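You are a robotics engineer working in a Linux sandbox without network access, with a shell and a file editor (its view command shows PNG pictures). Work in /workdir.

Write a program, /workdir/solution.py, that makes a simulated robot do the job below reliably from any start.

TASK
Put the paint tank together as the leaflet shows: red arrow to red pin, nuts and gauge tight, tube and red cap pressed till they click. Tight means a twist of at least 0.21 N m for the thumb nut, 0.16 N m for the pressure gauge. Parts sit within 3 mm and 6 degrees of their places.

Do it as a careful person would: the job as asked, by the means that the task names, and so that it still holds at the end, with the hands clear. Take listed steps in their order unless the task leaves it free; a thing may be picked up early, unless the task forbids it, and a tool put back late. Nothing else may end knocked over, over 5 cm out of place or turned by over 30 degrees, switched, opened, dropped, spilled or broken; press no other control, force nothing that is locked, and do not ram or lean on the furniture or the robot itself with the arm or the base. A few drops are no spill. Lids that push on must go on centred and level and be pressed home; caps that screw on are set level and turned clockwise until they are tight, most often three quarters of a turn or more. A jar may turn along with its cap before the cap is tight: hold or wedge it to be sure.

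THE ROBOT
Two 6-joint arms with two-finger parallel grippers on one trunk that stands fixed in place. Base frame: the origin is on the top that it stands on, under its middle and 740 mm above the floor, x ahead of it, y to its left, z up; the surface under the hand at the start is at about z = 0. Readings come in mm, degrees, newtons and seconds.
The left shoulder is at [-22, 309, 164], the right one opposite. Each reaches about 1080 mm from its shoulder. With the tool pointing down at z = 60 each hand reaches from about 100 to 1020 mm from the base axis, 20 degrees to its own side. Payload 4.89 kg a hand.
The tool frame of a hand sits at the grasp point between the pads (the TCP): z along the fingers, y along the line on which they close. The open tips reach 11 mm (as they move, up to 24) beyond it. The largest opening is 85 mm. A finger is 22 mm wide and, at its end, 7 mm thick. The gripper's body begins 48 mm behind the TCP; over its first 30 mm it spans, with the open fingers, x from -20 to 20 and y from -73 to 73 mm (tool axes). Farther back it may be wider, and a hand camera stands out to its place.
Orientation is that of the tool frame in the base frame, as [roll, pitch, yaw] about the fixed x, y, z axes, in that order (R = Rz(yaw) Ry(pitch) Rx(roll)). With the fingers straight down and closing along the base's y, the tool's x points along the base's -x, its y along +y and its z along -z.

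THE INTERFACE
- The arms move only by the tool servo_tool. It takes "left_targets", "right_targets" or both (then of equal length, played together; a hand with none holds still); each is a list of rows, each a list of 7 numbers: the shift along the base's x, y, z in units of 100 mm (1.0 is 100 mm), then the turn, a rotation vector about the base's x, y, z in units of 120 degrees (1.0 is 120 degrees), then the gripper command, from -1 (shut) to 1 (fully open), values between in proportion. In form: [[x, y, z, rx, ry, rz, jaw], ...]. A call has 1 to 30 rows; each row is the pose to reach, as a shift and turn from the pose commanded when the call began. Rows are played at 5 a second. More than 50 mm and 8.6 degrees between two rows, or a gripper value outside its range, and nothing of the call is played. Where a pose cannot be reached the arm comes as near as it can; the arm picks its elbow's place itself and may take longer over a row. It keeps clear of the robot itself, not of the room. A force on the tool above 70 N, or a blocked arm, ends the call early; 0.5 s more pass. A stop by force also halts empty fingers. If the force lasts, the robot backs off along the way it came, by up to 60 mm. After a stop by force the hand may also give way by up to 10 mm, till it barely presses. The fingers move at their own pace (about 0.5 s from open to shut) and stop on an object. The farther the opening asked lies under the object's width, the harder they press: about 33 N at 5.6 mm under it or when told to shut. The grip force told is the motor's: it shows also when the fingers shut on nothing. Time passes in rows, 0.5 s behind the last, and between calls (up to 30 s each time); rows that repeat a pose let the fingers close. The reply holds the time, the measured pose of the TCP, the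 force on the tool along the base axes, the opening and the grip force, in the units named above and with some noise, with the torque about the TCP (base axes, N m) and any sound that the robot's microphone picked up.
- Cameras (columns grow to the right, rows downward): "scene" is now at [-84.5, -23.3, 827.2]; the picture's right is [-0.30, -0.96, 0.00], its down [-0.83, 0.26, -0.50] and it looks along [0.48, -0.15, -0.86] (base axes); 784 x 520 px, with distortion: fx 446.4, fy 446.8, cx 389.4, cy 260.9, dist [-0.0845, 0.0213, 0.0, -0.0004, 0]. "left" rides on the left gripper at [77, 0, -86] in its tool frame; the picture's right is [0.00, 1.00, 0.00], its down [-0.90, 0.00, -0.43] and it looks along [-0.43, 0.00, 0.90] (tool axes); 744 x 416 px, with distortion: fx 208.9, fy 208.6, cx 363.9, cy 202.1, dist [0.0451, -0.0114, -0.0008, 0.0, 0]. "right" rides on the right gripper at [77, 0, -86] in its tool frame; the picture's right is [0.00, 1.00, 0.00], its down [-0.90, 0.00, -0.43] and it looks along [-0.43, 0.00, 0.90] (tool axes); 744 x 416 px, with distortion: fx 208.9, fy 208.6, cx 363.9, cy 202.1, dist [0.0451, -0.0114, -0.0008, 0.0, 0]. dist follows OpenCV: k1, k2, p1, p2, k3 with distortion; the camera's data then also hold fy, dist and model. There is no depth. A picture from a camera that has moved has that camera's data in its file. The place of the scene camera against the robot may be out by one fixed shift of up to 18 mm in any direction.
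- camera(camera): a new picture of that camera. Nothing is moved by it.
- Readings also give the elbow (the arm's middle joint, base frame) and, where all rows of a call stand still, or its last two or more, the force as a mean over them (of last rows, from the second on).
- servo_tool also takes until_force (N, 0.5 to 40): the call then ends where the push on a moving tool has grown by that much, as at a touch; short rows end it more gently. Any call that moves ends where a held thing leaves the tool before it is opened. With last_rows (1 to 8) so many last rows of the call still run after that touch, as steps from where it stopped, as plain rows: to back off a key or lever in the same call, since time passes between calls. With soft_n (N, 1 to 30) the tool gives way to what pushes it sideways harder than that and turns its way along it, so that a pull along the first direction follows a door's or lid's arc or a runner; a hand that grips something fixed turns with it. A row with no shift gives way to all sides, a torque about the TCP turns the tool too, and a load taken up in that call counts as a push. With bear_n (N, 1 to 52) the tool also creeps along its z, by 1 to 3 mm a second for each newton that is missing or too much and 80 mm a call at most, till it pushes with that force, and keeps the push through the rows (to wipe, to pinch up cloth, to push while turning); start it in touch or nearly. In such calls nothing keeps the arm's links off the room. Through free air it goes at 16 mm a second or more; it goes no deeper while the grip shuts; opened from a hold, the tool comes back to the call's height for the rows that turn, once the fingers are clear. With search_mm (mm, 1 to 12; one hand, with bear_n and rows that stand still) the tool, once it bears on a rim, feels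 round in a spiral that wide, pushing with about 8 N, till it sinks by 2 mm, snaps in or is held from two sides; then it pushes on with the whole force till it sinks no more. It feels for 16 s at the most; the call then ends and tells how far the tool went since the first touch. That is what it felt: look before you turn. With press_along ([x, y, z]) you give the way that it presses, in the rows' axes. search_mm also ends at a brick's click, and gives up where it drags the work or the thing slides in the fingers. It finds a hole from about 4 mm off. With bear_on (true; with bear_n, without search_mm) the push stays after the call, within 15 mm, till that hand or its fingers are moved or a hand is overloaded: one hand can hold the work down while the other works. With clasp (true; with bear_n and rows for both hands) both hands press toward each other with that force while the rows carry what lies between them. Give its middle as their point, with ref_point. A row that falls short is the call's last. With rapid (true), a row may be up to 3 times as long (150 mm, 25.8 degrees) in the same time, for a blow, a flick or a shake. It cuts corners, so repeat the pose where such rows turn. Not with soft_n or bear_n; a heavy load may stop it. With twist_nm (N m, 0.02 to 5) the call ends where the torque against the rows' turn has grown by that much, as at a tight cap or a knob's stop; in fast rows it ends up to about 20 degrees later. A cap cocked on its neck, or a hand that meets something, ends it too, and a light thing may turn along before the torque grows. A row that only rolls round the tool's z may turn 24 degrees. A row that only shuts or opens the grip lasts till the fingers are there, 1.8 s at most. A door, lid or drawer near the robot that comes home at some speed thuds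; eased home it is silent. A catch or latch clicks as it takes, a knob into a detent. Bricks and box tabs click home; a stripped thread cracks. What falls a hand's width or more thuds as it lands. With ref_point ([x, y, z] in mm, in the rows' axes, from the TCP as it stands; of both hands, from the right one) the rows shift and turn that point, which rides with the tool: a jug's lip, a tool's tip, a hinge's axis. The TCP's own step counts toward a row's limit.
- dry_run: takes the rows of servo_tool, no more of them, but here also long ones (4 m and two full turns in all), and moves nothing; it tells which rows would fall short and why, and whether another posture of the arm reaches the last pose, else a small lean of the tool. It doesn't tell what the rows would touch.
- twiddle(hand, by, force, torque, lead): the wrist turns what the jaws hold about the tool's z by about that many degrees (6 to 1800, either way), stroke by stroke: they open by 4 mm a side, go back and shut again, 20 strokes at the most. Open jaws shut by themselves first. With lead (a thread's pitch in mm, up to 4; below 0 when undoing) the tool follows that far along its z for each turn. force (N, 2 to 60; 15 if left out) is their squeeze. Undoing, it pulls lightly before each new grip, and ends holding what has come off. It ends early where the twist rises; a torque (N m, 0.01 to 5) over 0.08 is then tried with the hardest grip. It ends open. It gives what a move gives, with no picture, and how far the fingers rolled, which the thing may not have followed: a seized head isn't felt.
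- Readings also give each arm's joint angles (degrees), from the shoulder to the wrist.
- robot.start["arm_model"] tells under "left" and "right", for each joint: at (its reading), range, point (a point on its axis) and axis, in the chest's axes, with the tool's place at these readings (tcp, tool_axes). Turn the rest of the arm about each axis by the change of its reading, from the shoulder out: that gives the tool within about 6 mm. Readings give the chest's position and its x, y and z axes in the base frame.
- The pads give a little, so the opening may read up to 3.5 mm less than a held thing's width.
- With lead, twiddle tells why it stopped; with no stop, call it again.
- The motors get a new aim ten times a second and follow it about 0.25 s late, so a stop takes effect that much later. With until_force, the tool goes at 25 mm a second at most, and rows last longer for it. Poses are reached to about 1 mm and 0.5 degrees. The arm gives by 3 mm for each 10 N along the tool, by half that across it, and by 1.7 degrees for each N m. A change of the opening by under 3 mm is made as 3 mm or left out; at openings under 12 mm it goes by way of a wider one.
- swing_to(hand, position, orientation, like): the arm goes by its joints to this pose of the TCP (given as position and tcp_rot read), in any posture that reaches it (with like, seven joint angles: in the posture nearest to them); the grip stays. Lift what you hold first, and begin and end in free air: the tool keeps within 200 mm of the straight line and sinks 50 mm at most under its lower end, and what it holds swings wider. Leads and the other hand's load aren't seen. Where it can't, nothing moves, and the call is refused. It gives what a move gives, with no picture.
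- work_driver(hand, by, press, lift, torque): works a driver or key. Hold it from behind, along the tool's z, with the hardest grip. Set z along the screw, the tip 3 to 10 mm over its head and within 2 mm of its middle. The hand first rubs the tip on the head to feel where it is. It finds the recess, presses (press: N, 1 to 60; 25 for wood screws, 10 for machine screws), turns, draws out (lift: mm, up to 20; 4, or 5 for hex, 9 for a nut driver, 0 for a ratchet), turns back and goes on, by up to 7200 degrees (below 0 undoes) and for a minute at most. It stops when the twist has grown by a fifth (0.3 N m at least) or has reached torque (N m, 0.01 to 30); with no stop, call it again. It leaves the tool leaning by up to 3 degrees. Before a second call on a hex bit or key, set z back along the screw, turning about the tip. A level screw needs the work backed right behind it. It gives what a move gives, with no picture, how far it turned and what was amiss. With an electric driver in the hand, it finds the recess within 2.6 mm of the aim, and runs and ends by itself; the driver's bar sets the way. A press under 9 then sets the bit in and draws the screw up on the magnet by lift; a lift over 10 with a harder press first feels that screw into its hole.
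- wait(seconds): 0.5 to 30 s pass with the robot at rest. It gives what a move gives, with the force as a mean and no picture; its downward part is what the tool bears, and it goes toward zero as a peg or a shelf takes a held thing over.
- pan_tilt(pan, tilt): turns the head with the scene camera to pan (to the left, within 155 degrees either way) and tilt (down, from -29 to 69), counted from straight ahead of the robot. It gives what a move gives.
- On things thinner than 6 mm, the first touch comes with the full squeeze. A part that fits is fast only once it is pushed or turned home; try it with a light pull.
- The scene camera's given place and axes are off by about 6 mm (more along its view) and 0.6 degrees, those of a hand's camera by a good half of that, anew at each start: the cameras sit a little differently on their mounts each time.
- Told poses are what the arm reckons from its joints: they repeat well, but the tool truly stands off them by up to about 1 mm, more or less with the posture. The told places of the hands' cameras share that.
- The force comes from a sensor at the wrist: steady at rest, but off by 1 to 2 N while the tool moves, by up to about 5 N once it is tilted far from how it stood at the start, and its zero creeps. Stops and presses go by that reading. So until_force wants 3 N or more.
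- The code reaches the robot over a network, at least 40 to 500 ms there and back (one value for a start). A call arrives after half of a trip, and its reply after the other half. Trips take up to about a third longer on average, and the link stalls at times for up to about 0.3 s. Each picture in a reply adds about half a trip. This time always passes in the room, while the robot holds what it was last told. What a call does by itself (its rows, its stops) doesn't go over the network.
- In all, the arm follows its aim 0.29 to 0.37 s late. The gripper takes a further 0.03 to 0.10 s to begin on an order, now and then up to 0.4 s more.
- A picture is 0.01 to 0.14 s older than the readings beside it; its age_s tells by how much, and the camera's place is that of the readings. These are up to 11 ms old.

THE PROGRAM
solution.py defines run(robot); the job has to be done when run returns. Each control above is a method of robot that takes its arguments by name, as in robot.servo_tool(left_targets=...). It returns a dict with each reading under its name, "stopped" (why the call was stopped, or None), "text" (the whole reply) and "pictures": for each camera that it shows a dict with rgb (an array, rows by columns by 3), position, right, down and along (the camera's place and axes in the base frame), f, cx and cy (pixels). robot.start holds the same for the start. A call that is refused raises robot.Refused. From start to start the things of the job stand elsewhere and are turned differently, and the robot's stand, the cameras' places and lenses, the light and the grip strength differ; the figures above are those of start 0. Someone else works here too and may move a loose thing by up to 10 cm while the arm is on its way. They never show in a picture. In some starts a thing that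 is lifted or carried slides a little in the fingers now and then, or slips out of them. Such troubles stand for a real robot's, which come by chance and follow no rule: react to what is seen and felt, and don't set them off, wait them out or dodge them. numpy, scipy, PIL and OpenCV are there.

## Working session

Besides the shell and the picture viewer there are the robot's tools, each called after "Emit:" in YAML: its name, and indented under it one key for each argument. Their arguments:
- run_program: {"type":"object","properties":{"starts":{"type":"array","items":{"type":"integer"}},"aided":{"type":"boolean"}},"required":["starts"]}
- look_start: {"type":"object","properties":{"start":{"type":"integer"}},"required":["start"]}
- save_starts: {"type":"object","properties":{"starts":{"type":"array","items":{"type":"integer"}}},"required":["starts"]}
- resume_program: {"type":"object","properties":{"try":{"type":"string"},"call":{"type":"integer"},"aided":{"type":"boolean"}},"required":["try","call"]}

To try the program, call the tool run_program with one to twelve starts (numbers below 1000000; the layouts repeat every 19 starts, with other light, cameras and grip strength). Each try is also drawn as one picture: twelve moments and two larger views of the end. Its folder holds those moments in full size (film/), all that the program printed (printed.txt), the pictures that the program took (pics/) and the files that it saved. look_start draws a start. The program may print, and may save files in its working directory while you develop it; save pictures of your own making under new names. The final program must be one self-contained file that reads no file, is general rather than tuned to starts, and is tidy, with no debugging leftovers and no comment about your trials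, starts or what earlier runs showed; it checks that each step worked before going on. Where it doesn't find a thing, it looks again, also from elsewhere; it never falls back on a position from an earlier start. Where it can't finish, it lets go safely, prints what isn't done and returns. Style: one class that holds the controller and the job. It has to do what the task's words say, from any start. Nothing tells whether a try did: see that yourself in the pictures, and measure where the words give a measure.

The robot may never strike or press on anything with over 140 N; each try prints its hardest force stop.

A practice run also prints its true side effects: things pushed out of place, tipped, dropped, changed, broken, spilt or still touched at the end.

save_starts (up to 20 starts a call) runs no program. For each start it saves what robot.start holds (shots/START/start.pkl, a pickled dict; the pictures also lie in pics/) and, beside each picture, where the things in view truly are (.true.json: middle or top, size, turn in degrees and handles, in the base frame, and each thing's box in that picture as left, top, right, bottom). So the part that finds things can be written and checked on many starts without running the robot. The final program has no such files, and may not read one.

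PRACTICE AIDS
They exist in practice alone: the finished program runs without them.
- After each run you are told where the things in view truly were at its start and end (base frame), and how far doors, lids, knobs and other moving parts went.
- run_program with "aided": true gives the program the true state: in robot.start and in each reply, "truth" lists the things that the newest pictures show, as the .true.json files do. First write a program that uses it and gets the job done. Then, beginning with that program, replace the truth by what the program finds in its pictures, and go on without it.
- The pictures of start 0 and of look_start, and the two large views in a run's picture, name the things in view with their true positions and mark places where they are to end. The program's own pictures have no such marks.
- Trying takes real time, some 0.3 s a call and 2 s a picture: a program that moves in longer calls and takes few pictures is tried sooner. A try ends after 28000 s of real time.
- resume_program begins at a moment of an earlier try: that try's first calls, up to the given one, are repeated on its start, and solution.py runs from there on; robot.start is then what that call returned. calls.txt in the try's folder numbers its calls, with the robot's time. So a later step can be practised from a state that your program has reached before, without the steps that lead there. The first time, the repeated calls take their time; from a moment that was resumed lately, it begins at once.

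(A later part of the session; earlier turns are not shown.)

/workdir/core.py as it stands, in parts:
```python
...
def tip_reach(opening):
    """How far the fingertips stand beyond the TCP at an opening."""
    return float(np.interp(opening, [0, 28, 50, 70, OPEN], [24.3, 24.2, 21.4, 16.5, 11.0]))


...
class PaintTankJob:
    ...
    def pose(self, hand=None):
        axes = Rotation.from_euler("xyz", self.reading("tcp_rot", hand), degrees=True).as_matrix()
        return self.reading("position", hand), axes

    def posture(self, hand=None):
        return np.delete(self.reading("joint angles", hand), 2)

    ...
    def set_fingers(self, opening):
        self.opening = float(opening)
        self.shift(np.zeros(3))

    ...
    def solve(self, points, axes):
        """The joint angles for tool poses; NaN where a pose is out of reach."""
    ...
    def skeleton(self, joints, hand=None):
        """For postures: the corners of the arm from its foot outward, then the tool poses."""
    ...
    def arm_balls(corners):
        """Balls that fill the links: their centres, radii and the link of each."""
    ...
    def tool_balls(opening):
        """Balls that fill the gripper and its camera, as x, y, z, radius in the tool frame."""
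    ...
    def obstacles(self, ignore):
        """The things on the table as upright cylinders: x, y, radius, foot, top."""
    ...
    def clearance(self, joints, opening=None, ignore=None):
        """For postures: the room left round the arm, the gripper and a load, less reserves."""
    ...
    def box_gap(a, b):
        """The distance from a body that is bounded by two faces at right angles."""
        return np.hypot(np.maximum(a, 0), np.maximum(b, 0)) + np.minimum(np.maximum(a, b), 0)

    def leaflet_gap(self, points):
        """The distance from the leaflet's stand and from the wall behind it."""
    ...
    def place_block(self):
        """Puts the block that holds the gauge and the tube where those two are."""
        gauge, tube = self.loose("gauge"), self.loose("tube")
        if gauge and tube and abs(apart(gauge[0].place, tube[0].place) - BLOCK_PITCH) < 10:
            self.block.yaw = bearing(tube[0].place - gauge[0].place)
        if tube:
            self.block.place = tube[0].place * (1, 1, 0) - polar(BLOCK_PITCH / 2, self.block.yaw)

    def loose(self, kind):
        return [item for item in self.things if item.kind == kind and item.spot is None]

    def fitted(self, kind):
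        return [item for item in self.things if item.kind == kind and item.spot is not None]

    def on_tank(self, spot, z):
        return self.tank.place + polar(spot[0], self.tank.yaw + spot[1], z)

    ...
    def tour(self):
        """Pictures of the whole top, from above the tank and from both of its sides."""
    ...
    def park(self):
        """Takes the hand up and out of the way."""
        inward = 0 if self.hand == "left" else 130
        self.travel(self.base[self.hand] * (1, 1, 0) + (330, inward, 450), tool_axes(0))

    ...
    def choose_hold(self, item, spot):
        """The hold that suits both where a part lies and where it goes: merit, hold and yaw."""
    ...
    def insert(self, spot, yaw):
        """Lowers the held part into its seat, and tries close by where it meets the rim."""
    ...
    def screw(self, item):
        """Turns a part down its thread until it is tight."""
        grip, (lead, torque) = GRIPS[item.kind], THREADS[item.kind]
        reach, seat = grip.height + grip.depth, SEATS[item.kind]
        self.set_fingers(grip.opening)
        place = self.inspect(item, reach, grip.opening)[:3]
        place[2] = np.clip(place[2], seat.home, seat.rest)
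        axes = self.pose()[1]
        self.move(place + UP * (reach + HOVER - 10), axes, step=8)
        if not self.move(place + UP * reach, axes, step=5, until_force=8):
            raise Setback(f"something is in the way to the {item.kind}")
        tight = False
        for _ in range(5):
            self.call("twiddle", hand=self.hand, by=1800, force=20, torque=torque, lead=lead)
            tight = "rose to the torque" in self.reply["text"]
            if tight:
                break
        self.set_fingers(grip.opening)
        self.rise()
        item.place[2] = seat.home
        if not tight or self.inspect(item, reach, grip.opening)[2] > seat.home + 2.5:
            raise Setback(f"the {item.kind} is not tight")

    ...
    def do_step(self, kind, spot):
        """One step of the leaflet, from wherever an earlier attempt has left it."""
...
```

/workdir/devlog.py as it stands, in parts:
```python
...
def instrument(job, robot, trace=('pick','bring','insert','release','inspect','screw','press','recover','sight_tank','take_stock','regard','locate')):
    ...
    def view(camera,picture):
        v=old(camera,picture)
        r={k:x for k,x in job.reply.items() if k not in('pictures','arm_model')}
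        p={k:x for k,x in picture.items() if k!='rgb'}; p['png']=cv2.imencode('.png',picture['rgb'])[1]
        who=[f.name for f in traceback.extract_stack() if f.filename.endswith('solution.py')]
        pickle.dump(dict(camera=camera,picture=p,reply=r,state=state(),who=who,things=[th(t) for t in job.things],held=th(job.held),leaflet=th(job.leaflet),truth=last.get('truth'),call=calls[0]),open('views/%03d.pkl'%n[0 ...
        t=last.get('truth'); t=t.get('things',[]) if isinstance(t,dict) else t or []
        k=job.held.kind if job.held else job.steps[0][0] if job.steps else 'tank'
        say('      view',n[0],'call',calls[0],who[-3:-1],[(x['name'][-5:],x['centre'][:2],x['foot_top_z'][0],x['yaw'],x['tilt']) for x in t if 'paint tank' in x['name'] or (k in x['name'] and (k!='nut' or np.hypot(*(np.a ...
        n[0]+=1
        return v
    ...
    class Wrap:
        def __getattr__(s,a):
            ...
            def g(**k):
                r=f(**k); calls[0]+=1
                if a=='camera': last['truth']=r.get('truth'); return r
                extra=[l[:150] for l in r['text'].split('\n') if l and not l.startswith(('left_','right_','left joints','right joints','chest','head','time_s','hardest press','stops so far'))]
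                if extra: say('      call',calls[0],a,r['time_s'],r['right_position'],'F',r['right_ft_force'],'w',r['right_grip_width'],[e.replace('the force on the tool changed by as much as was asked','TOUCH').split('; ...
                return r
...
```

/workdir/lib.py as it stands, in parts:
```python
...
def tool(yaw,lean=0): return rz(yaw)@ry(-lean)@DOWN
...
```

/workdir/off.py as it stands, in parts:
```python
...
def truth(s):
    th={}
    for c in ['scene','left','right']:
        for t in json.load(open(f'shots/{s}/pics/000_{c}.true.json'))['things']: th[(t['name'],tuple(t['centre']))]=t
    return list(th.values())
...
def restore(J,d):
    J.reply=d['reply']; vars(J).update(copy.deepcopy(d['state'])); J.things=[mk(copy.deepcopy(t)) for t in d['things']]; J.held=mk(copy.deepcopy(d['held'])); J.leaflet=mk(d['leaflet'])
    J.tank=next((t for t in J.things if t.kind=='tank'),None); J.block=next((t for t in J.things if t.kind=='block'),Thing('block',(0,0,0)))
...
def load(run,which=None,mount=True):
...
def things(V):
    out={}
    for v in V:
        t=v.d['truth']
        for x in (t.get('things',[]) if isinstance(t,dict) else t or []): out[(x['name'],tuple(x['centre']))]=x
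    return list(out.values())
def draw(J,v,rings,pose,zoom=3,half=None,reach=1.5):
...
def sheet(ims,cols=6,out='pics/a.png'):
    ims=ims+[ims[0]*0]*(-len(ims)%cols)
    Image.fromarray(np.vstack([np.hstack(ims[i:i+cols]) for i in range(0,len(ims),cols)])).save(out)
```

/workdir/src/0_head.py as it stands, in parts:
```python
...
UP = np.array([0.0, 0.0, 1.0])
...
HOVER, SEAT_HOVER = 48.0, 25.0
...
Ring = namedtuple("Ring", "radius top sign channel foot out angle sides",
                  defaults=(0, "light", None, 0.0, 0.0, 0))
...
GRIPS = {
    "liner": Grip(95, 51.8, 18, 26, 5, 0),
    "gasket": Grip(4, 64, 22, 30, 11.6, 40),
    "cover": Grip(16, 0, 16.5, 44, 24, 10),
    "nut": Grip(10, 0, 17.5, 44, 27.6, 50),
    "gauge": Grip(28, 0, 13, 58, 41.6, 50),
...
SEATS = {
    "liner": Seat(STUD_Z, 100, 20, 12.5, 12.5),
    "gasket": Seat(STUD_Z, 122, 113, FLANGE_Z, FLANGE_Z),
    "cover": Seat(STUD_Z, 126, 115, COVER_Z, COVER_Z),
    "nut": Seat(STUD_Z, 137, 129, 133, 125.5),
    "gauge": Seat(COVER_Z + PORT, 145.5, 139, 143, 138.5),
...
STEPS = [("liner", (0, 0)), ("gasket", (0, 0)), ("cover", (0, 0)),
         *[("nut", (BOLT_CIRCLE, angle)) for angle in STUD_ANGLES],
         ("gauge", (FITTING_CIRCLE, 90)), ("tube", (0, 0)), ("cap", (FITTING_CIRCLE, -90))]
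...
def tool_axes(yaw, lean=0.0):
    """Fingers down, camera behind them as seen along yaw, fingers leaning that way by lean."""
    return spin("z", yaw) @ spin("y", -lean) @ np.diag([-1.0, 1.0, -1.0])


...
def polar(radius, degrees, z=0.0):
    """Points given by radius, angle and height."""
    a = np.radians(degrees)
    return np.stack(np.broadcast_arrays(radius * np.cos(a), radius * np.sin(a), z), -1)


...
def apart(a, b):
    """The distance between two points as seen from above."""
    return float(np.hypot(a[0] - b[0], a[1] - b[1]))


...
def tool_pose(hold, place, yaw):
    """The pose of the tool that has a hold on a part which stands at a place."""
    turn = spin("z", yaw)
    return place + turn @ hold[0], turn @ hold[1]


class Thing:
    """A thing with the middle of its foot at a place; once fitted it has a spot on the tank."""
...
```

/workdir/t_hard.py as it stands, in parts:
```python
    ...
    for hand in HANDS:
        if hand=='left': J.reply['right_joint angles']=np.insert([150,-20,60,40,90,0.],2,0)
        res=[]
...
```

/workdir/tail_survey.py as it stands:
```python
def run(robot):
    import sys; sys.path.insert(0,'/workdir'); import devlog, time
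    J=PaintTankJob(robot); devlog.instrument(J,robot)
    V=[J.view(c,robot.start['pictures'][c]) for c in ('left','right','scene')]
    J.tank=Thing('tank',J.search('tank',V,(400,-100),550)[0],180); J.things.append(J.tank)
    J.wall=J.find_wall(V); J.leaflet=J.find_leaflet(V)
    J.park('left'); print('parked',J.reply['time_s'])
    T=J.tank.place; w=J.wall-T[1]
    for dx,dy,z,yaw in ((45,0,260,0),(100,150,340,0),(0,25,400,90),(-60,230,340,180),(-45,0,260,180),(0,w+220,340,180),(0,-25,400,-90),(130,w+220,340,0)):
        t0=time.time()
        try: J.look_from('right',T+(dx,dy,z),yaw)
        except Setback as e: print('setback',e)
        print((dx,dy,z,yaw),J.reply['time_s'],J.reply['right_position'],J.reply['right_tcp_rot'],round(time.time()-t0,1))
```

View /workdir/pics/a.png

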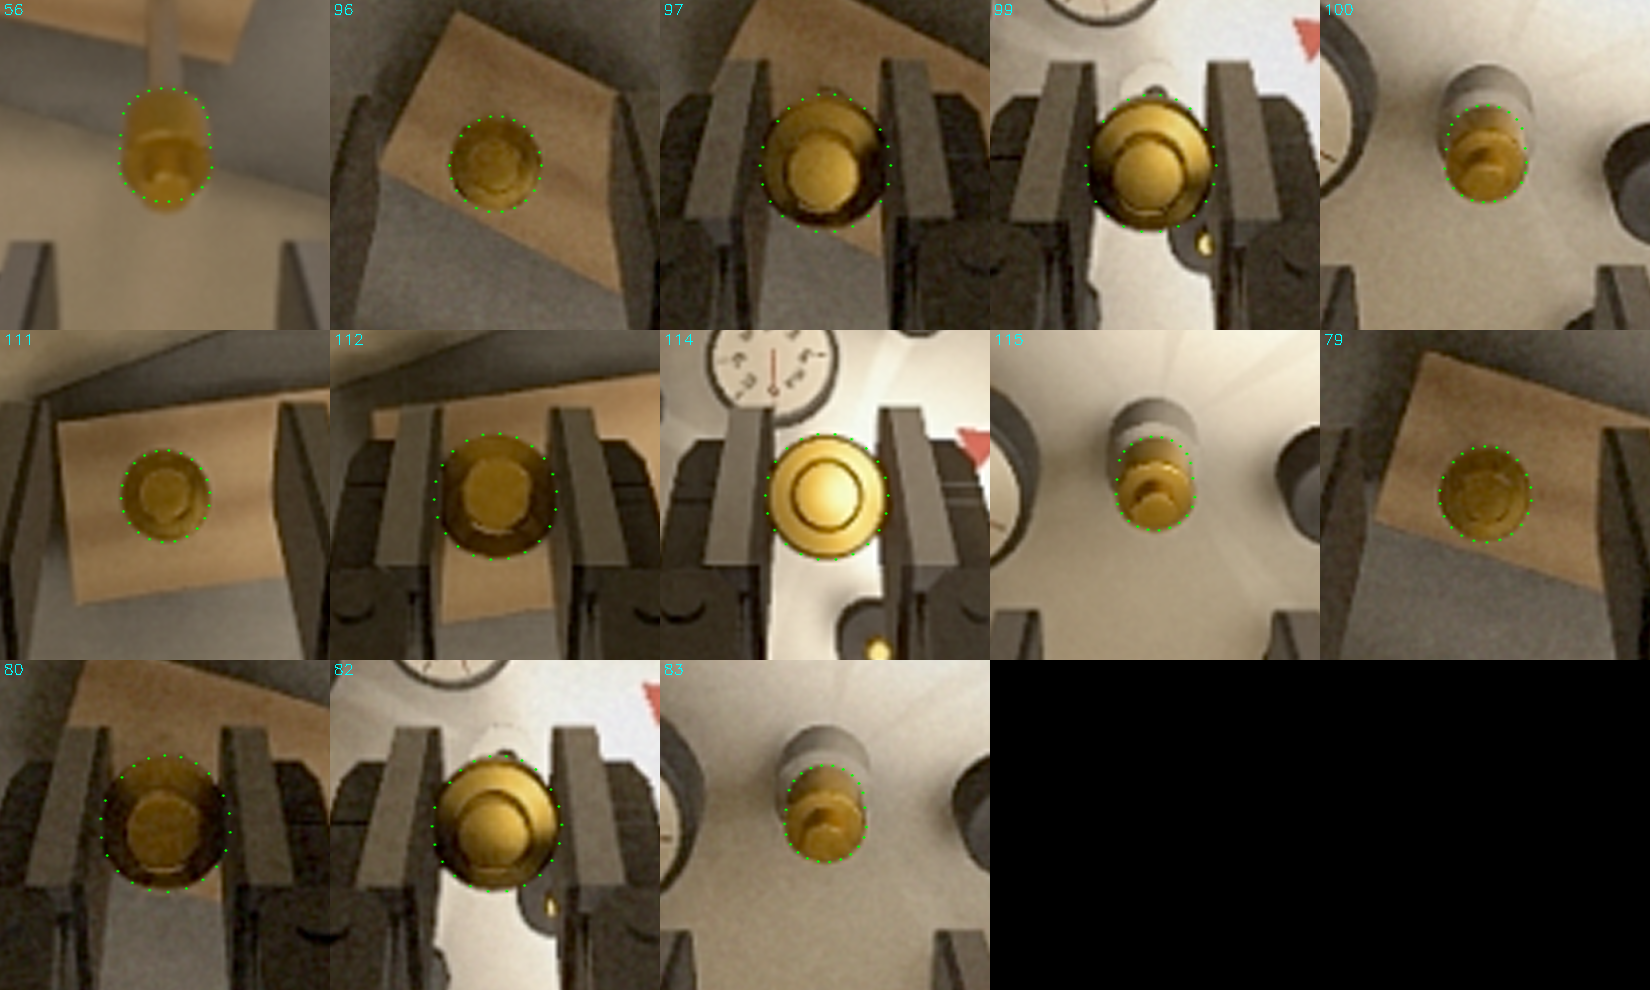

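```bash
cd /workdir; cat t_grasp.py | head -40; ls shots; nproc; python - <<'E'
from off import *
for s in range(19):
    T=truth(s); d={}
    for t in T: d.setdefault(t['name'].split()[-1],[]).append(t)
    print(s,' '.join('%s%s'%(k[:4],''.join('(%d,%d)'%tuple(t['centre'][:2]) for t in d.get(k,[]))) for k in ('tank','liner','gasket','cover','nut','gauge','tube','cap')),'leaf',[(t['centre'][:2],t['yaw']) for t in d['leaflet'] if t['centre'][1]<150])
E
```

```text
from off import *
import time,sys
names={'tank':'paint tank','liner':'liner','gasket':'gasket','cover':'cover','nut':'nut','gauge':'gauge','tube':'tube','cap':'cap','block':'block'}
def world(s):
    J=job(s); T=truth(s)
    if s==13: T.append(dict(name='cap',centre=[111,-614,10],foot_top_z=[0,20],yaw=0))
    J.things=[Thing(k,(*t['centre'][:2],t['foot_top_z'][0]),t['yaw']-90) for k in names for t in T if names[k] in t['name'] and 'scrap' not in t['name']]
    J.tank=J.things[0]; J.wall=J.tank.place[1]-415
    l=[t for t in T if t['name']=='leaflet'][0]; J.leaflet=Thing('leaflet',np.r_[l['centre'][:2],0]-polar(96.5,l['yaw']+90),l['yaw']+90)
    q=J.solve('left',(J.base['left']*(1,1,0)+(330,0,450))[None],tool_axes(0)[None])[0]; J.reply['left_joint angles']=np.insert(q,2,0)
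    return J
if __name__=='__main__':
  for s in range(19):
    J=world(s); t0=time.time(); line='%2d'%s; n=0
    for it in list(J.things[1:]):
        if it.kind=='block': continue
        spot={'gauge':(47.5,90),'cap':(47.5,-90),'nut':(79,STUD_ANGLES[n%4])}.get(it.kind,(0,0)); n+=it.kind=='nut'
        m,hold,yaw=J.choose_hold('right',it,spot)
        lean=np.degrees(np.arcsin(-hold[1][2,0]))
        line+=' %s %.0f/%+d%s'%(it.kind[:3],m,round(lean),'' if m>4 else '!!%s'%it.place[:2].astype(int))
        it.place=J.on_tank(spot,SEATS[it.kind].home); it.yaw=J.tank.yaw
    print(line,round(time.time()-t0,1))
0
1
10
11
12
13
14
15
16
17
18
2
3
4
5
6
7
8
9
2
0 tank(328,-145) line(452,-336) gask(298,-346) cove(416,100) nut(118,-73)(221,14)(281,128)(281,-5) gaug(476,-448) tube(541,-475) cap(241,-479) leaf [([645.0, -176.0], -89.0)]
1 tank(328,-145) line(458,-338) gask(313,-331) cove(373,95) nut(460,-67)(199,-110)(156,178)(474,-175) gaug(433,-488) tube(501,-503) cap(121,-272) leaf [([637.0, -216.0], -88.0)]
2 tank(328,-245) line(455,-434) gask(303,-440) cove(415,-34) nut(468,-225)(499,-174)(265,-3)(451,-171) gaug(407,-571) tube(476,-563) cap(152,-312) leaf [([649.0, -316.0], -91.0)]
3 tank(328,-145) line(460,-328) gask(275,-350) cove(433,75) nut(291,131)(181,-64)(474,-103)(197,23) gaug(493,-443) tube(555,-474) cap(147,-118) leaf [([644.0, -171.0], -88.0)]
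4 tank(328,-145) line(433,-350) gask(233,-414) cove(409,109) nut(471,-94)(499,-180)(121,-38)(229,143) gaug(396,-476) tube(466,-472) cap(428,-538) leaf [([638.0, -162.0], -88.0)]
5 tank(328,-345) line(444,-519) gask(103,-569) cove(424,-117) nut(148,-133)(230,60)(280,-130)(469,-306) gaug(354,-637) tube(424,-645) cap(606,-640) leaf [([642.0, -345.0], -90.0)]
6 tank(328,-445) line(394,-621) gask(182,-705) cove(436,-225) nut(283,-240)(292,-124)(176,-347)(260,-296) gaug(380,-799) tube(450,-794) cap(621,-704) leaf [([642.0, -445.0], -90.0)]
7 tank(328,-145) line(470,-317) gask(246,-377) cove(433,75) nut(160,18)(278,55)(511,-191)(233,-7) gaug(460,-459) tube(530,-458) cap(359,-430) leaf [([645.0, -165.0], -91.0)]
8 tank(328,-345) line(455,-535) gask(172,-647) cove(427,-113) nut(204,-138)(222,-214)(158,-63)(286,-211) gaug(458,-636) tube(528,-641) cap(499,-401) leaf [([642.0, -345.0], -90.0)]
9 tank(328,-145) line(469,-317) gask(286,-345) cove(412,89) nut(140,134)(501,-119)(188,17)(117,11) gaug(437,-434) tube(505,-452) cap(203,-484) leaf [([642.0, -133.0], -89.0)]
10 tank(328,-145) line(461,-354) gask(235,-358) cove(361,87) nut(124,-124)(131,46)(473,-235)(488,-98) gaug(447,-478) tube(517,-481) cap(185,-495) leaf [([642.0, -145.0], -90.0)]
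11 tank(328,-445) line(436,-618) gask(202,-688) cove(428,-230) nut(492,-483)(195,-339)(82,-255)(302,-311) gaug(505,-765) tube(567,-733) cap(331,-751) leaf [([645.0, -445.0], -90.0)]
12 tank(328,-145) line(460,-331) gask(234,-373) cove(433,75) nut(164,125)(202,7)(261,112)(309,123) gaug(459,-492) tube(527,-476) cap(323,-508) leaf [([649.0, -119.0], -90.0)]
13 tank(328,-345) line(447,-539) gask(287,-530) cove(425,-128) nut(201,-188)(77,-106)(192,-411)(257,-106) gaug(338,-686) tube(404,-664) cap leaf [([645.0, -388.0], -89.0)]
14 tank(328,-345) line(450,-529) gask(211,-571) cove(421,-109) nut(159,-206)(488,-243)(193,-379)(170,-127) gaug(392,-664) tube(462,-656) cap(504,-389) leaf [([641.0, -363.0], -92.0)]
15 tank(328,-445) line(466,-648) gask(189,-640) cove(379,-203) nut(454,-482)(132,-222)(202,-482)(176,-301) gaug(368,-776) tube(435,-795) cap(605,-786) leaf [([644.0, -435.0], -90.0)]
16 tank(328,-145) line(454,-326) gask(213,-342) cove(411,78) nut(481,-145)(273,88)(149,150)(177,-134) gaug(406,-470) tube(476,-469) cap(632,-478) leaf [([641.0, -178.0], -90.0)]
17 tank(328,-145) line(454,-323) gask(266,-333) cove(433,75) nut(247,53)(306,3)(171,123)(271,158) gaug(473,-452) tube(543,-445) cap(237,-455) leaf [([642.0, -145.0], -90.0)]
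18 tank(328,-145) line(452,-330) gask(249,-361) cove(410,71) nut(487,-187)(136,69)(150,-103)(245,112) gaug(513,-437) tube(583,-438) cap(640,-500) leaf [([633.0, -138.0], -91.0)]
```

```bash
cd /workdir; cat > fake.py <<'E'
"""kinematic stand-in: runs the job's planning on true layouts, no vision"""
from off import *
import time,sys
names={'tank':'paint tank','liner':'liner','gasket':'gasket','cover':'cover','nut':'nut','gauge':'gauge','tube':'tube','cap':'cap','block':'block'}
class Fake(PaintTankJob):
    def put(s,p,R):
        q=s.solve(p[None],R[None])[0]; h=s.hand
        if np.isnan(q).any(): s.notes.append('IK'); q=s.posture()
        s.reply[h+'_position']=p; s.reply[h+'_tcp_rot']=Rotation.from_matrix(R).as_euler('xyz',degrees=True); s.reply[h+'_joint angles']=np.insert(q,2,0)
    def play(s,shifts,turns,**o):
        p,R=s.pose(); s.rows+=len(shifts)+4
        for a,b in zip(shifts,turns): s.put(p+a,Rotation.from_rotvec(b,degrees=True).as_matrix()@R)
        s.reply[s.hand+'_grip_width']=GRIPS[s.held.kind].width if s.held else s.opening
        return True
    def grips(s,item): return True
    def call(s,c,**k): s.reply['text']='rose to the torque'; s.snapped=True
    def look(s,c=None): s.snapped=True; return None
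    def locate(s,item,v,span): return True
    def measure(s,item,v,g,sl): return np.array(g[0],float) if item is s.held else np.r_[g[0][:2],SEATS[item.kind].home,g[0][3:]]
    def take_stock(s,v): pass
def world(n,moved=None):
    J=Fake(NS(start=pickle.load(open(f'shots/{n}/start.pkl','rb')),Refused=Exception)); T=truth(n); J.notes=[]; J.rows=0
    if n==13: T.append(dict(name='cap',centre=[111,-614,10],foot_top_z=[0,20],yaw=0))
    J.things=[Thing(k,(*t['centre'][:2],t['foot_top_z'][0]),t['yaw']-90) for k in names for t in T if names[k] in t['name'] and 'scrap' not in t['name']]
    J.tank=J.things[0]; J.wall=J.tank.place[1]-411; J.block=J.things[-1]; J.place_block()
    l=[t for t in T if t['name']=='leaflet' and t['centre'][1]<150][0]; J.leaflet=Thing('leaflet',np.r_[l['centre'][:2],0]-polar(96.5,l['yaw']+90),l['yaw']+90)
    J.hand='left'; J.put(J.base['left']*(1,1,0)+(330,0,450),tool_axes(0)); J.hand='right'
    return J
def one(n,J=None):
    J=J or world(n); t0=time.time(); line='%2d'%n
    v=J.tour(); line+=' views %d'%len(v)
    ch=J.choose_hold; last={}
    pk=J.pick
    def pick(item,spot,*a):
        last['p']=item.place.copy(); last['m']=ch(item,spot)[0]; return pk(item,spot,*a)
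    J.pick=pick
    while J.steps:
        k,spot=J.steps[0]
        try:
            J.do_step(k,spot); line+=' %s %.0f/%+.0f'%(k[:3],last['m'],np.degrees(np.arcsin(-J.hold[1][2,0])))+('!%s'%last['p'][:2].astype(int) if last['m']<2 else '')
        except Setback as e:
            import traceback
            line+=' <<%s %s m%.0f %s: %s>>'%(k,last['p'][:2].astype(int),last['m'],[f.name for f in traceback.extract_tb(e.__traceback__)][2:-2],e)
            it=J.held or next((t for t in J.loose(k) if apart(t.place,last['p'])<1),None)
            if it:
                if J.held: J.things.append(it); J.held=None
                it.spot,it.place,it.yaw=spot,J.on_tank(spot,SEATS[k].home),J.tank.yaw
            J.put(J.tank.place+(45,0,330),tool_axes(0))
        J.steps.pop(0)
    try: J.park()
    except Setback as e: line+=' park!'
    return line+' %s rows %d cpu %.0f'%(set(J.notes) or '',J.rows,time.time()-t0)
if __name__=='__main__':
    from multiprocessing import Pool
    with Pool(2) as p:
        for l in p.imap(one,[int(a) for a in sys.argv[1:]] or range(19)): print(l,flush=True)
E
OMP_NUM_THREADS=1 python fake.py
```

```text
 0 views 8 lin 6/-0 gas 7/-0 cov 7/-0 nut 6/-10 nut 7/+0 nut 7/-0 nut 6/+0 gau 5/-20 tub 5/-30 cap 5/-20  rows 1697 cpu 10
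 1 views 8 lin 6/+0 gas 7/-0 cov 7/-0 nut 5/+10 nut 6/-0 nut 5/+10 nut 5/+10 gau 4/-30 tub 4/-40 cap 4/-40  rows 1743 cpu 11
 2 views 8 lin 6/+0 gas 7/-0 cov 7/-0 nut 7/+0 nut 6/-0 nut 5/+10 nut 5/+10 gau 5/+10 tub 5/+10 cap 5/-30  rows 1743 cpu 9
 3 views 8 lin 6/-0 gas 7/+0 cov 7/+0 nut 6/-10 nut 7/-0 nut 7/-0 nut 6/-0 gau 5/-20 tub 5/-30 cap 6/-10  rows 1703 cpu 11
 4 views 8 lin 6/+0 gas 6/-10 cov 7/-0 nut 6/-10 nut 6/+0 nut 6/-0 nut 6/+0 gau 5/-20 tub 5/-30 cap -10/+30![ 428 -538]  rows 1721 cpu 9
 5 views 8 lin 6/-0 <<gasket [ 103 -569] m6 ['install', 'pick', 'pick']: no clear path for the arm>> cov 7/+0 nut 7/-0 nut 7/-0 nut 7/+0 nut 6/+0 gau 4/-30 tub 6/-0 cap 6/-10  rows 1566 cpu 12
 6 views 8 lin 6/+0 <<gasket [ 182 -705] m5 ['install', 'pick', 'pick']: no clear path for the arm>> cov 7/+0 nut 6/-10 nut 7/-0 nut 6/-10 nut 5/-30 gau 4/-40 tub 5/+10 cap 5/+10  rows 1591 cpu 10
 7 views 8 lin 6/-0 gas 6/+0 cov 7/-0 nut 6/-10 nut 7/-0 nut 7/+0 nut 6/-0 gau 5/-20 tub 5/-20 cap 6/-10  rows 1673 cpu 10
 8 views 8 lin 6/+0 <<gasket [ 172 -647] m7 ['install', 'pick', 'pick']: no clear path for the arm>> cov 7/-0 nut 7/+0 nut 7/+0 nut 7/-0 nut 6/+10 gau 6/+0 tub 6/-0 cap 7/-0  rows 1517 cpu 13
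 9 views 8 lin 6/+0 gas 7/+0 cov 7/-0 nut 6/-10 nut 7/+0 nut 6/-0 nut 5/+10 gau 5/-20 tub 5/-20 cap 4/-30  rows 1702 cpu 12
10 views 8 lin 6/+0 gas 6/-0 cov 7/+0 nut 6/-10 nut 7/+0 nut 6/-0 nut 6/-20 gau 4/-30 tub 5/-30 cap 4/-30  rows 1736 cpu 13
11 views 8 lin 6/+0 gas 5/-20 cov 7/+0 nut 6/-10 nut 6/-20 nut 5/+10 nut 5/-20 gau 6/-0 tub 6/+0 cap 6/-10  rows 1665 cpu 10
12 views 8 lin 6/+0 gas 6/-0 cov 7/-0 nut 6/-10 nut 7/+0 nut 7/-0 nut 6/-0 gau 4/-30 tub 5/-30 cap 4/-40  rows 1695 cpu 11
13 views 8 lin 6/-0 gas 6/-0 cov 7/-0 nut 7/-0 nut 7/-0 nut 6/+0 nut -14/-50![ 192 -411] gau -5/-10![ 338 -686] tub 6/-10 <<cap [ 111 -614] m6 ['install', 'pick', 'pick']: no clear path for the arm>>  rows 1571 cpu 15
14 views 8 lin 6/+0 <<gasket [ 211 -571] m5 ['install', 'pick', 'pick']: no clear path for the arm>> cov 7/+0 nut 7/-0 nut 7/-0 nut 6/-10 nut -27/-50![ 193 -379] gau 4/-30 tub 6/+0 cap 6/+0  rows 1554 cpu 13
15 views 8 lin 6/-0 gas 5/-20 cov 7/+0 nut 6/-10 nut 6/-20 nut 5/+10 nut -19/-40![ 202 -482] gau 5/+10 tub 5/+10 cap 6/-0  rows 1706 cpu 8
16 views 8 lin 6/-0 gas 6/-10 cov 7/-0 nut 6/-10 nut 6/+0 nut 6/+10 nut 5/-20 gau 5/-20 tub 5/-20 cap -11/-30![ 632 -478]  rows 1728 cpu 11
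17 views 8 lin 6/+0 gas 7/+0 cov 7/-0 nut 6/-10 nut 7/+0 nut 7/-0 nut 6/+0 gau 5/-20 tub 5/-20 cap 5/-20  rows 1679 cpu 10
18 views 8 lin 6/-0 gas 7/-0 cov 7/+0 nut 6/-10 nut 7/+0 nut 6/-0 nut 6/-10 gau 5/-20 tub 5/-20 cap 2/-40  rows 1732 cpu 11
```

```bash
cd /workdir; python - <<'E'
from fake import *
np.set_printoptions(precision=0,suppress=True,linewidth=200)
for n in (5,6,8,14):
    J=world(n); J.tour(); J.do_step(*J.steps.pop(0)); it=J.loose('gasket')[0]
    J.set_fingers(30)
    m,hold,yaw=J.choose_hold(it,(0,0)); p,R=tool_pose(hold,it.place+HOVER*UP,yaw); q=J.solve(p[None],R[None])[0]
    print(n,'wall',J.wall,'tcp',p,'start',J.posture(),'goal',q)
    line=np.linspace(J.posture(),q,16); print('   ',J.clearance(line))
    print('   elbow y',J.skeleton(line)[0][:,3,1],J.skeleton(line)[0][:,4,1])
E
```

```text
5 wall -756.0 tcp [ 133. -626.   76.] start [-13. -36. 128.  93.  90.  -3.] goal [-116.  -39.  154.  107.   85.   32.]
    [92. 76. 60. 42. 26. 18.  5. -4. -8. -4. -2. -2.  5. 16. 18. 12.]
   elbow y [-220. -196. -175. -157. -143. -133. -126. -124. -126. -132. -142. -156. -173. -195. -219. -247.] [-357. -328. -301. -274. -250. -228. -208. -191. -178. -168. -161. -158. -159. -164. -172. -184.]
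6 wall -856.0 tcp [ 159. -645.   77.] start [-35. -37. 129.  92.  90.   5.] goal [-119.  -33.  153.  105.   75.   46.]
    [ 35.  23.  20.  26.  31.  19.   9.   2.  -2.  -7. -15. -18. -16. -11.  -1.   7.]
   elbow y [-150. -140. -133. -129. -128. -130. -134. -142. -152. -165. -180. -198. -217. -239. -262. -286.] [-265. -247. -231. -216. -204. -194. -186. -180. -177. -176. -178. -182. -188. -196. -206. -218.]
8 wall -756.0 tcp [ 110. -665.   74.] start [-13. -36. 128.  93.  90.  -3.] goal [-111.  -31.  154.  123.   90.  -37.]
    [92. 77. 62. 47. 33. 21.  9. -1. -7. -7. -3. -3.  0.  8. 19. 31.]
   elbow y [-219. -198. -180. -165. -154. -146. -143. -143. -147. -155. -166. -181. -199. -219. -243. -268.] [-357. -331. -306. -283. -263. -245. -229. -216. -206. -199. -195. -194. -196. -200. -208. -218.]
14 wall -756.0 tcp [ 221. -635.   77.] start [-13. -36. 128.  93.  90.  -3.] goal [-103.  -31.  153.  112.   73.   59.]
    [92. 78. 64. 49. 37. 26. 14.  4. -4. -7. -6. -3. -3. -0.  7. 17.]
   elbow y [-220. -200. -183. -168. -157. -149. -144. -143. -145. -150. -158. -169. -183. -200. -219. -240.] [-357. -333. -310. -289. -269. -252. -237. -224. -213. -205. -199. -196. -195. -197. -201. -208.]
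```

```bash
cd /workdir; cat > t_left.py <<'E'
from fake import *
np.set_printoptions(precision=0,suppress=True,linewidth=200)
def stage(n,kind,pos):
    J=world(n); target=min(J.loose(kind),key=lambda t:apart(t.place,pos)); spot=None
    for k,sp in STEPS:
        if k==kind and (k!='nut' or len(J.fitted('nut'))==3): spot=sp; break
        it=[t for t in J.loose(k) if t is not target][0]; it.spot,it.place,it.yaw=sp,J.on_tank(sp,SEATS[k].home),J.tank.yaw
    return J,target,spot
if __name__=='__main__':
  for n,kind,pos in ((4,'cap',(428,-538)),(13,'nut',(192,-411)),(13,'gauge',(338,-686)),(14,'nut',(193,-379)),(15,'nut',(202,-482)),(16,'cap',(632,-478)),(18,'cap',(640,-500))):
    J,it,spot=stage(n,kind,pos); line='%d %s'%(n,kind)
    for q in ([0,-40,60,20,90,0],[20,-45,70,25,90,0],[-20,-30,50,20,90,0],[-45,-20,40,20,90,0],[-90,-15,30,15,90,0]):
        J.hand='right'; q=np.array(q,float); c=J.clearance(q[None])[0]; J.reply['right_joint angles']=np.insert(q,2,0); J.hand='left'
        m,hold,yaw=J.choose_hold(it,spot)
        line+=' | park %.0f m %.0f lean %.0f'%(c,m,np.degrees(np.arcsin(-hold[1][2,0])))
        J.put(J.base['left']*(1,1,0)+(330,0,450),tool_axes(0))
    print(line)
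E
python t_left.py
```

```text
4 cap | park 57 m -8 lean 30 | park -34 m -8 lean 30 | park 57 m -8 lean 30 | park 57 m -8 lean 30 | park -16 m -8 lean 30
13 nut | park 57 m -26 lean -20 | park 64 m -26 lean -20 | park 57 m -26 lean -20 | park 16 m -29 lean 20 | park -11 m -30 lean 50
13 gauge | park 57 m -1049 lean -0 | park 64 m -1049 lean -0 | park 57 m -1049 lean -0 | park 16 m -1049 lean -0 | park -11 m -1049 lean -0
14 nut | park 57 m -23 lean -10 | park 64 m -21 lean 40 | park 57 m -27 lean -10 | park 16 m -33 lean 20 | park -10 m -21 lean 40
15 nut | park 57 m -34 lean -50 | park 64 m -34 lean -50 | park 57 m -35 lean -20 | park 55 m -40 lean -10 | park -18 m -62 lean -40
16 cap | park 57 m -33 lean 50 | park -34 m -33 lean 50 | park 57 m -33 lean 50 | park 57 m -33 lean 50 | park -16 m -33 lean 50
18 cap | park 57 m -79 lean 60 | park -34 m -79 lean 60 | park 57 m -79 lean 60 | park 57 m -79 lean 60 | park -15 m -79 lean 60
```

```bash
cd /workdir; cat > t_hard.py <<'E'
from t_left import *
import core
def why(J,q,opening,item):
    c,p,F=J.skeleton(q[None]); arm,ar,ow=J.arm_balls(c); tool=J.tool_balls(opening); out=[]
    C=np.vstack([arm[0][ow>=2],p+tool[:,:3]@F[0].T]); R=np.r_[ar[ow>=2]+12,tool[:,3]+np.where(tool[:,3]>15,5,1.5)]; N=['L%d'%o for o in ow[ow>=2]]+['T%s'%t.astype(int) for t in tool]
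    g={'floor':np.where(R<10,99,C[:,2]),'wall':C[:,1]-J.wall,'leaf':J.leaflet_gap(C),'mast':np.hypot(C[:,0]+.08*C[:,2],C[:,1])-45}
    for i,(cx,cy,r,f,t) in enumerate(J.obstacles(item)): g['cyl(%d,%d r%d)'%(cx,cy,r)]=J.box_gap(np.hypot(C[:,0]-cx,C[:,1]-cy)-r,np.maximum(f-C[:,2],C[:,2]-t))
    o=sorted(((v-R).min().round(),k,N[np.argmin(v-R)]) for k,v in g.items())[:2]
    return [(int(a),b,c) for a,b,c in o]
CASES=((4,'cap',(428,-538)),(13,'nut',(192,-411)),(13,'gauge',(338,-686)),(14,'nut',(193,-379)),(15,'nut',(202,-482)),(16,'cap',(632,-478)),(18,'cap',(640,-500)))
if __name__=='__main__':
  for n,kind,pos in CASES:
    J,it,spot=stage(n,kind,pos); g=GRIPS[kind]; res=[]
    for lean in range(-80,81,5):
        sl=np.radians(abs(lean)); corner=(tip_reach(g.width)-g.depth)*np.cos(sl)+11*np.sin(sl)
        A=np.array([tool_axes(y,lean) for y in np.arange(0,360,3.)]); P=it.place+UP*max(g.height,corner+2)-g.depth*A[:,:,2]
        q=J.solve(P,A); r=J.clearance(q,g.opening,it); r2=np.minimum(r,J.clearance(J.solve(P+48*UP,A),g.opening,it)); i=np.argmax(r)
        res.append((r[i],lean,i*3,r2.max(),q[i]))
    print(n,kind,pos)
    for r,lean,yaw,r2,q in sorted(res,key=lambda x:-x[0])[:3]: print('   room %.0f (with hover %.0f) lean %d yaw %d'%(r,r2,lean,yaw),q,why(J,q,g.opening,it))
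E
python t_hard.py
```

```text
4 cap (428, -538)
   room -6 (with hover -6) lean 30 yaw 276 [-20.  12. 147. 173. 117.  60.] [(-6, 'wall', 'L5'), (-5, 'cyl(449,-472 r28)', 'T[  0  34 -23  17]')]
   room -8 (with hover -8) lean 35 yaw 273 [-17.  15. 146. 175. 123.  66.] [(-8, 'cyl(394,-476 r28)', 'T[  0 -34 -23  17]'), (-6, 'cyl(449,-472 r28)', 'T[  0  34 -23  17]')]
   room -11 (with hover -11) lean -40 yaw 93 [ -14.   19.  146.  178.  128. -112.] [(-11, 'cyl(394,-476 r28)', 'T[  0  34 -23  17]'), (-10, 'cyl(449,-472 r28)', 'T[  0 -34 -23  17]')]
13 nut (192, -411)
   room 1 (with hover -4) lean -70 yaw 102 [ 41.  16. 157. 120. 145. -32.] [(2, 'floor', 'T[  0   0 -84  42]'), (3, 'cyl(328,-345 r76)', 'T[  0 -45 -44  20]')]
   room -0 (with hover -6) lean -65 yaw 312 [-54.  15. 142.  92.  95.  -2.] [(0, 'cyl(328,-345 r76)', 'T[  0  45 -44  20]'), (1, 'cyl(328,-345 r92)', 'L2')]
   room -1 (with hover -7) lean -60 yaw 312 [-54.  10. 144.  94.  95.  -3.] [(-1, 'cyl(328,-345 r76)', 'T[  0  48 -72  24]'), (1, 'cyl(328,-345 r92)', 'L2')]
13 gauge (338, -686)
   room 3 (with hover 1) lean -40 yaw 99 [ -52.   12.  158.  206.  108. -157.] [(3, 'cyl(404,-664 r4)', 'T[  0 -49 -44  20]'), (4, 'cyl(328,-345 r92)', 'L2')]
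   room 3 (with hover 1) lean 40 yaw 279 [-52.  12. 158. 206. 108.  23.] [(3, 'cyl(404,-664 r4)', 'T[  0  49 -44  20]'), (4, 'cyl(328,-345 r92)', 'L2')]
   room 2 (with hover 2) lean -80 yaw 174 [-117.   13.  158.  107.   23.   24.] [(2, 'wall', 'T[  0  48 -72  24]'), (5, 'cyl(324,-709 r11)', 'T[-6 33 13  6]')]
14 nut (193, -379)
   room 12 (with hover -3) lean -60 yaw 108 [ 45.   7. 159. 127. 140. -44.] [(12, 'cyl(328,-345 r76)', 'T[  0 -45 -44  20]'), (13, 'floor', 'T[ 0 29 -7 13]')]
   room 10 (with hover 7) lean -65 yaw 108 [ 48.  12. 156. 121. 142. -37.] [(10, 'floor', 'T[  0 -34 -23  17]'), (13, 'cyl(328,-345 r76)', 'T[  0 -45 -44  20]')]
   room 6 (with hover -9) lean -55 yaw 105 [ 41.   2. 160. 129. 137. -49.] [(6, 'cyl(328,-345 r76)', 'T[  0 -45 -44  20]'), (15, 'floor', 'T[  0 -29  -7  13]')]
15 nut (202, -482)
   room -3 (with hover -6) lean -70 yaw 291 [-73.  22. 135.  87.  94.  -1.] [(-3, 'cyl(328,-445 r76)', 'T[  0  45 -44  20]'), (-3, 'cyl(328,-445 r92)', 'L2')]
   room -4 (with hover -9) lean -65 yaw 291 [-73.  17. 138.  90.  94.  -2.] [(-4, 'cyl(328,-445 r76)', 'T[  0  45 -44  20]'), (-3, 'cyl(328,-445 r92)', 'L2')]
   room -5 (with hover -11) lean -60 yaw 291 [-73.  13. 140.  93.  94.  -2.] [(-5, 'cyl(328,-445 r76)', 'T[  0  45 -44  20]'), (-3, 'cyl(328,-445 r92)', 'L2')]
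16 cap (632, -478)
   room -6 (with hover -6) lean -25 yaw 126 [ -12.   26.  122.  167.  106. -141.] [(-6, 'wall', 'L5'), (-3, 'leaf', 'L7')]
   room -8 (with hover -8) lean 25 yaw 306 [-12.  26. 122. 167. 106.  39.] [(-8, 'leaf', 'T[ 82   0 -97  32]'), (-6, 'wall', 'L5')]
   room -8 (with hover -8) lean -30 yaw 126 [ -10.   27.  123.  173.  110. -140.] [(-8, 'leaf', 'T[  0 -48 -72  24]'), (6, 'wall', 'L5')]
18 cap (640, -500)
   room 7 (with hover 7) lean -35 yaw 120 [ -10.   30.  122.  176.  116. -135.] [(7, 'wall', 'L5'), (9, 'cyl(602,-456 r11)', 'T[  0  34 -23  17]')]
   room 5 (with hover 5) lean -40 yaw 120 [  -8.   33.  123.  182.  120. -136.] [(5, 'cyl(584,-438 r28)', 'T[  0   0 -84  42]'), (5, 'cyl(602,-456 r11)', 'T[  0   0 -84  42]')]
   room 2 (with hover 2) lean -30 yaw 108 [ -10.   29.  116.  161.  116. -121.] [(2, 'wall', 'L5'), (4, 'cyl(602,-456 r11)', 'T[  0  34 -23  17]')]
```

```bash
cd /workdir; python - <<'E'
from off import *
J,V=load('runs/018_start5',range(3,12))
ims=[]
for v in V[1:]:
    restore(J,V[-1].d)
    if v.camera!='right' or apart(v.origin,J.tank.place)<150: continue
    ims.append(cv2.resize(draw(J,v,[Ring(92,112),Ring(76,0),Ring(76,10),Ring(60,10),Ring(60,55)],(*J.tank.place,0,0,0)),None,fx=1.6,fy=1.6,interpolation=cv2.INTER_CUBIC))
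sheet(ims,3)
E
```

```text
(no output)
```

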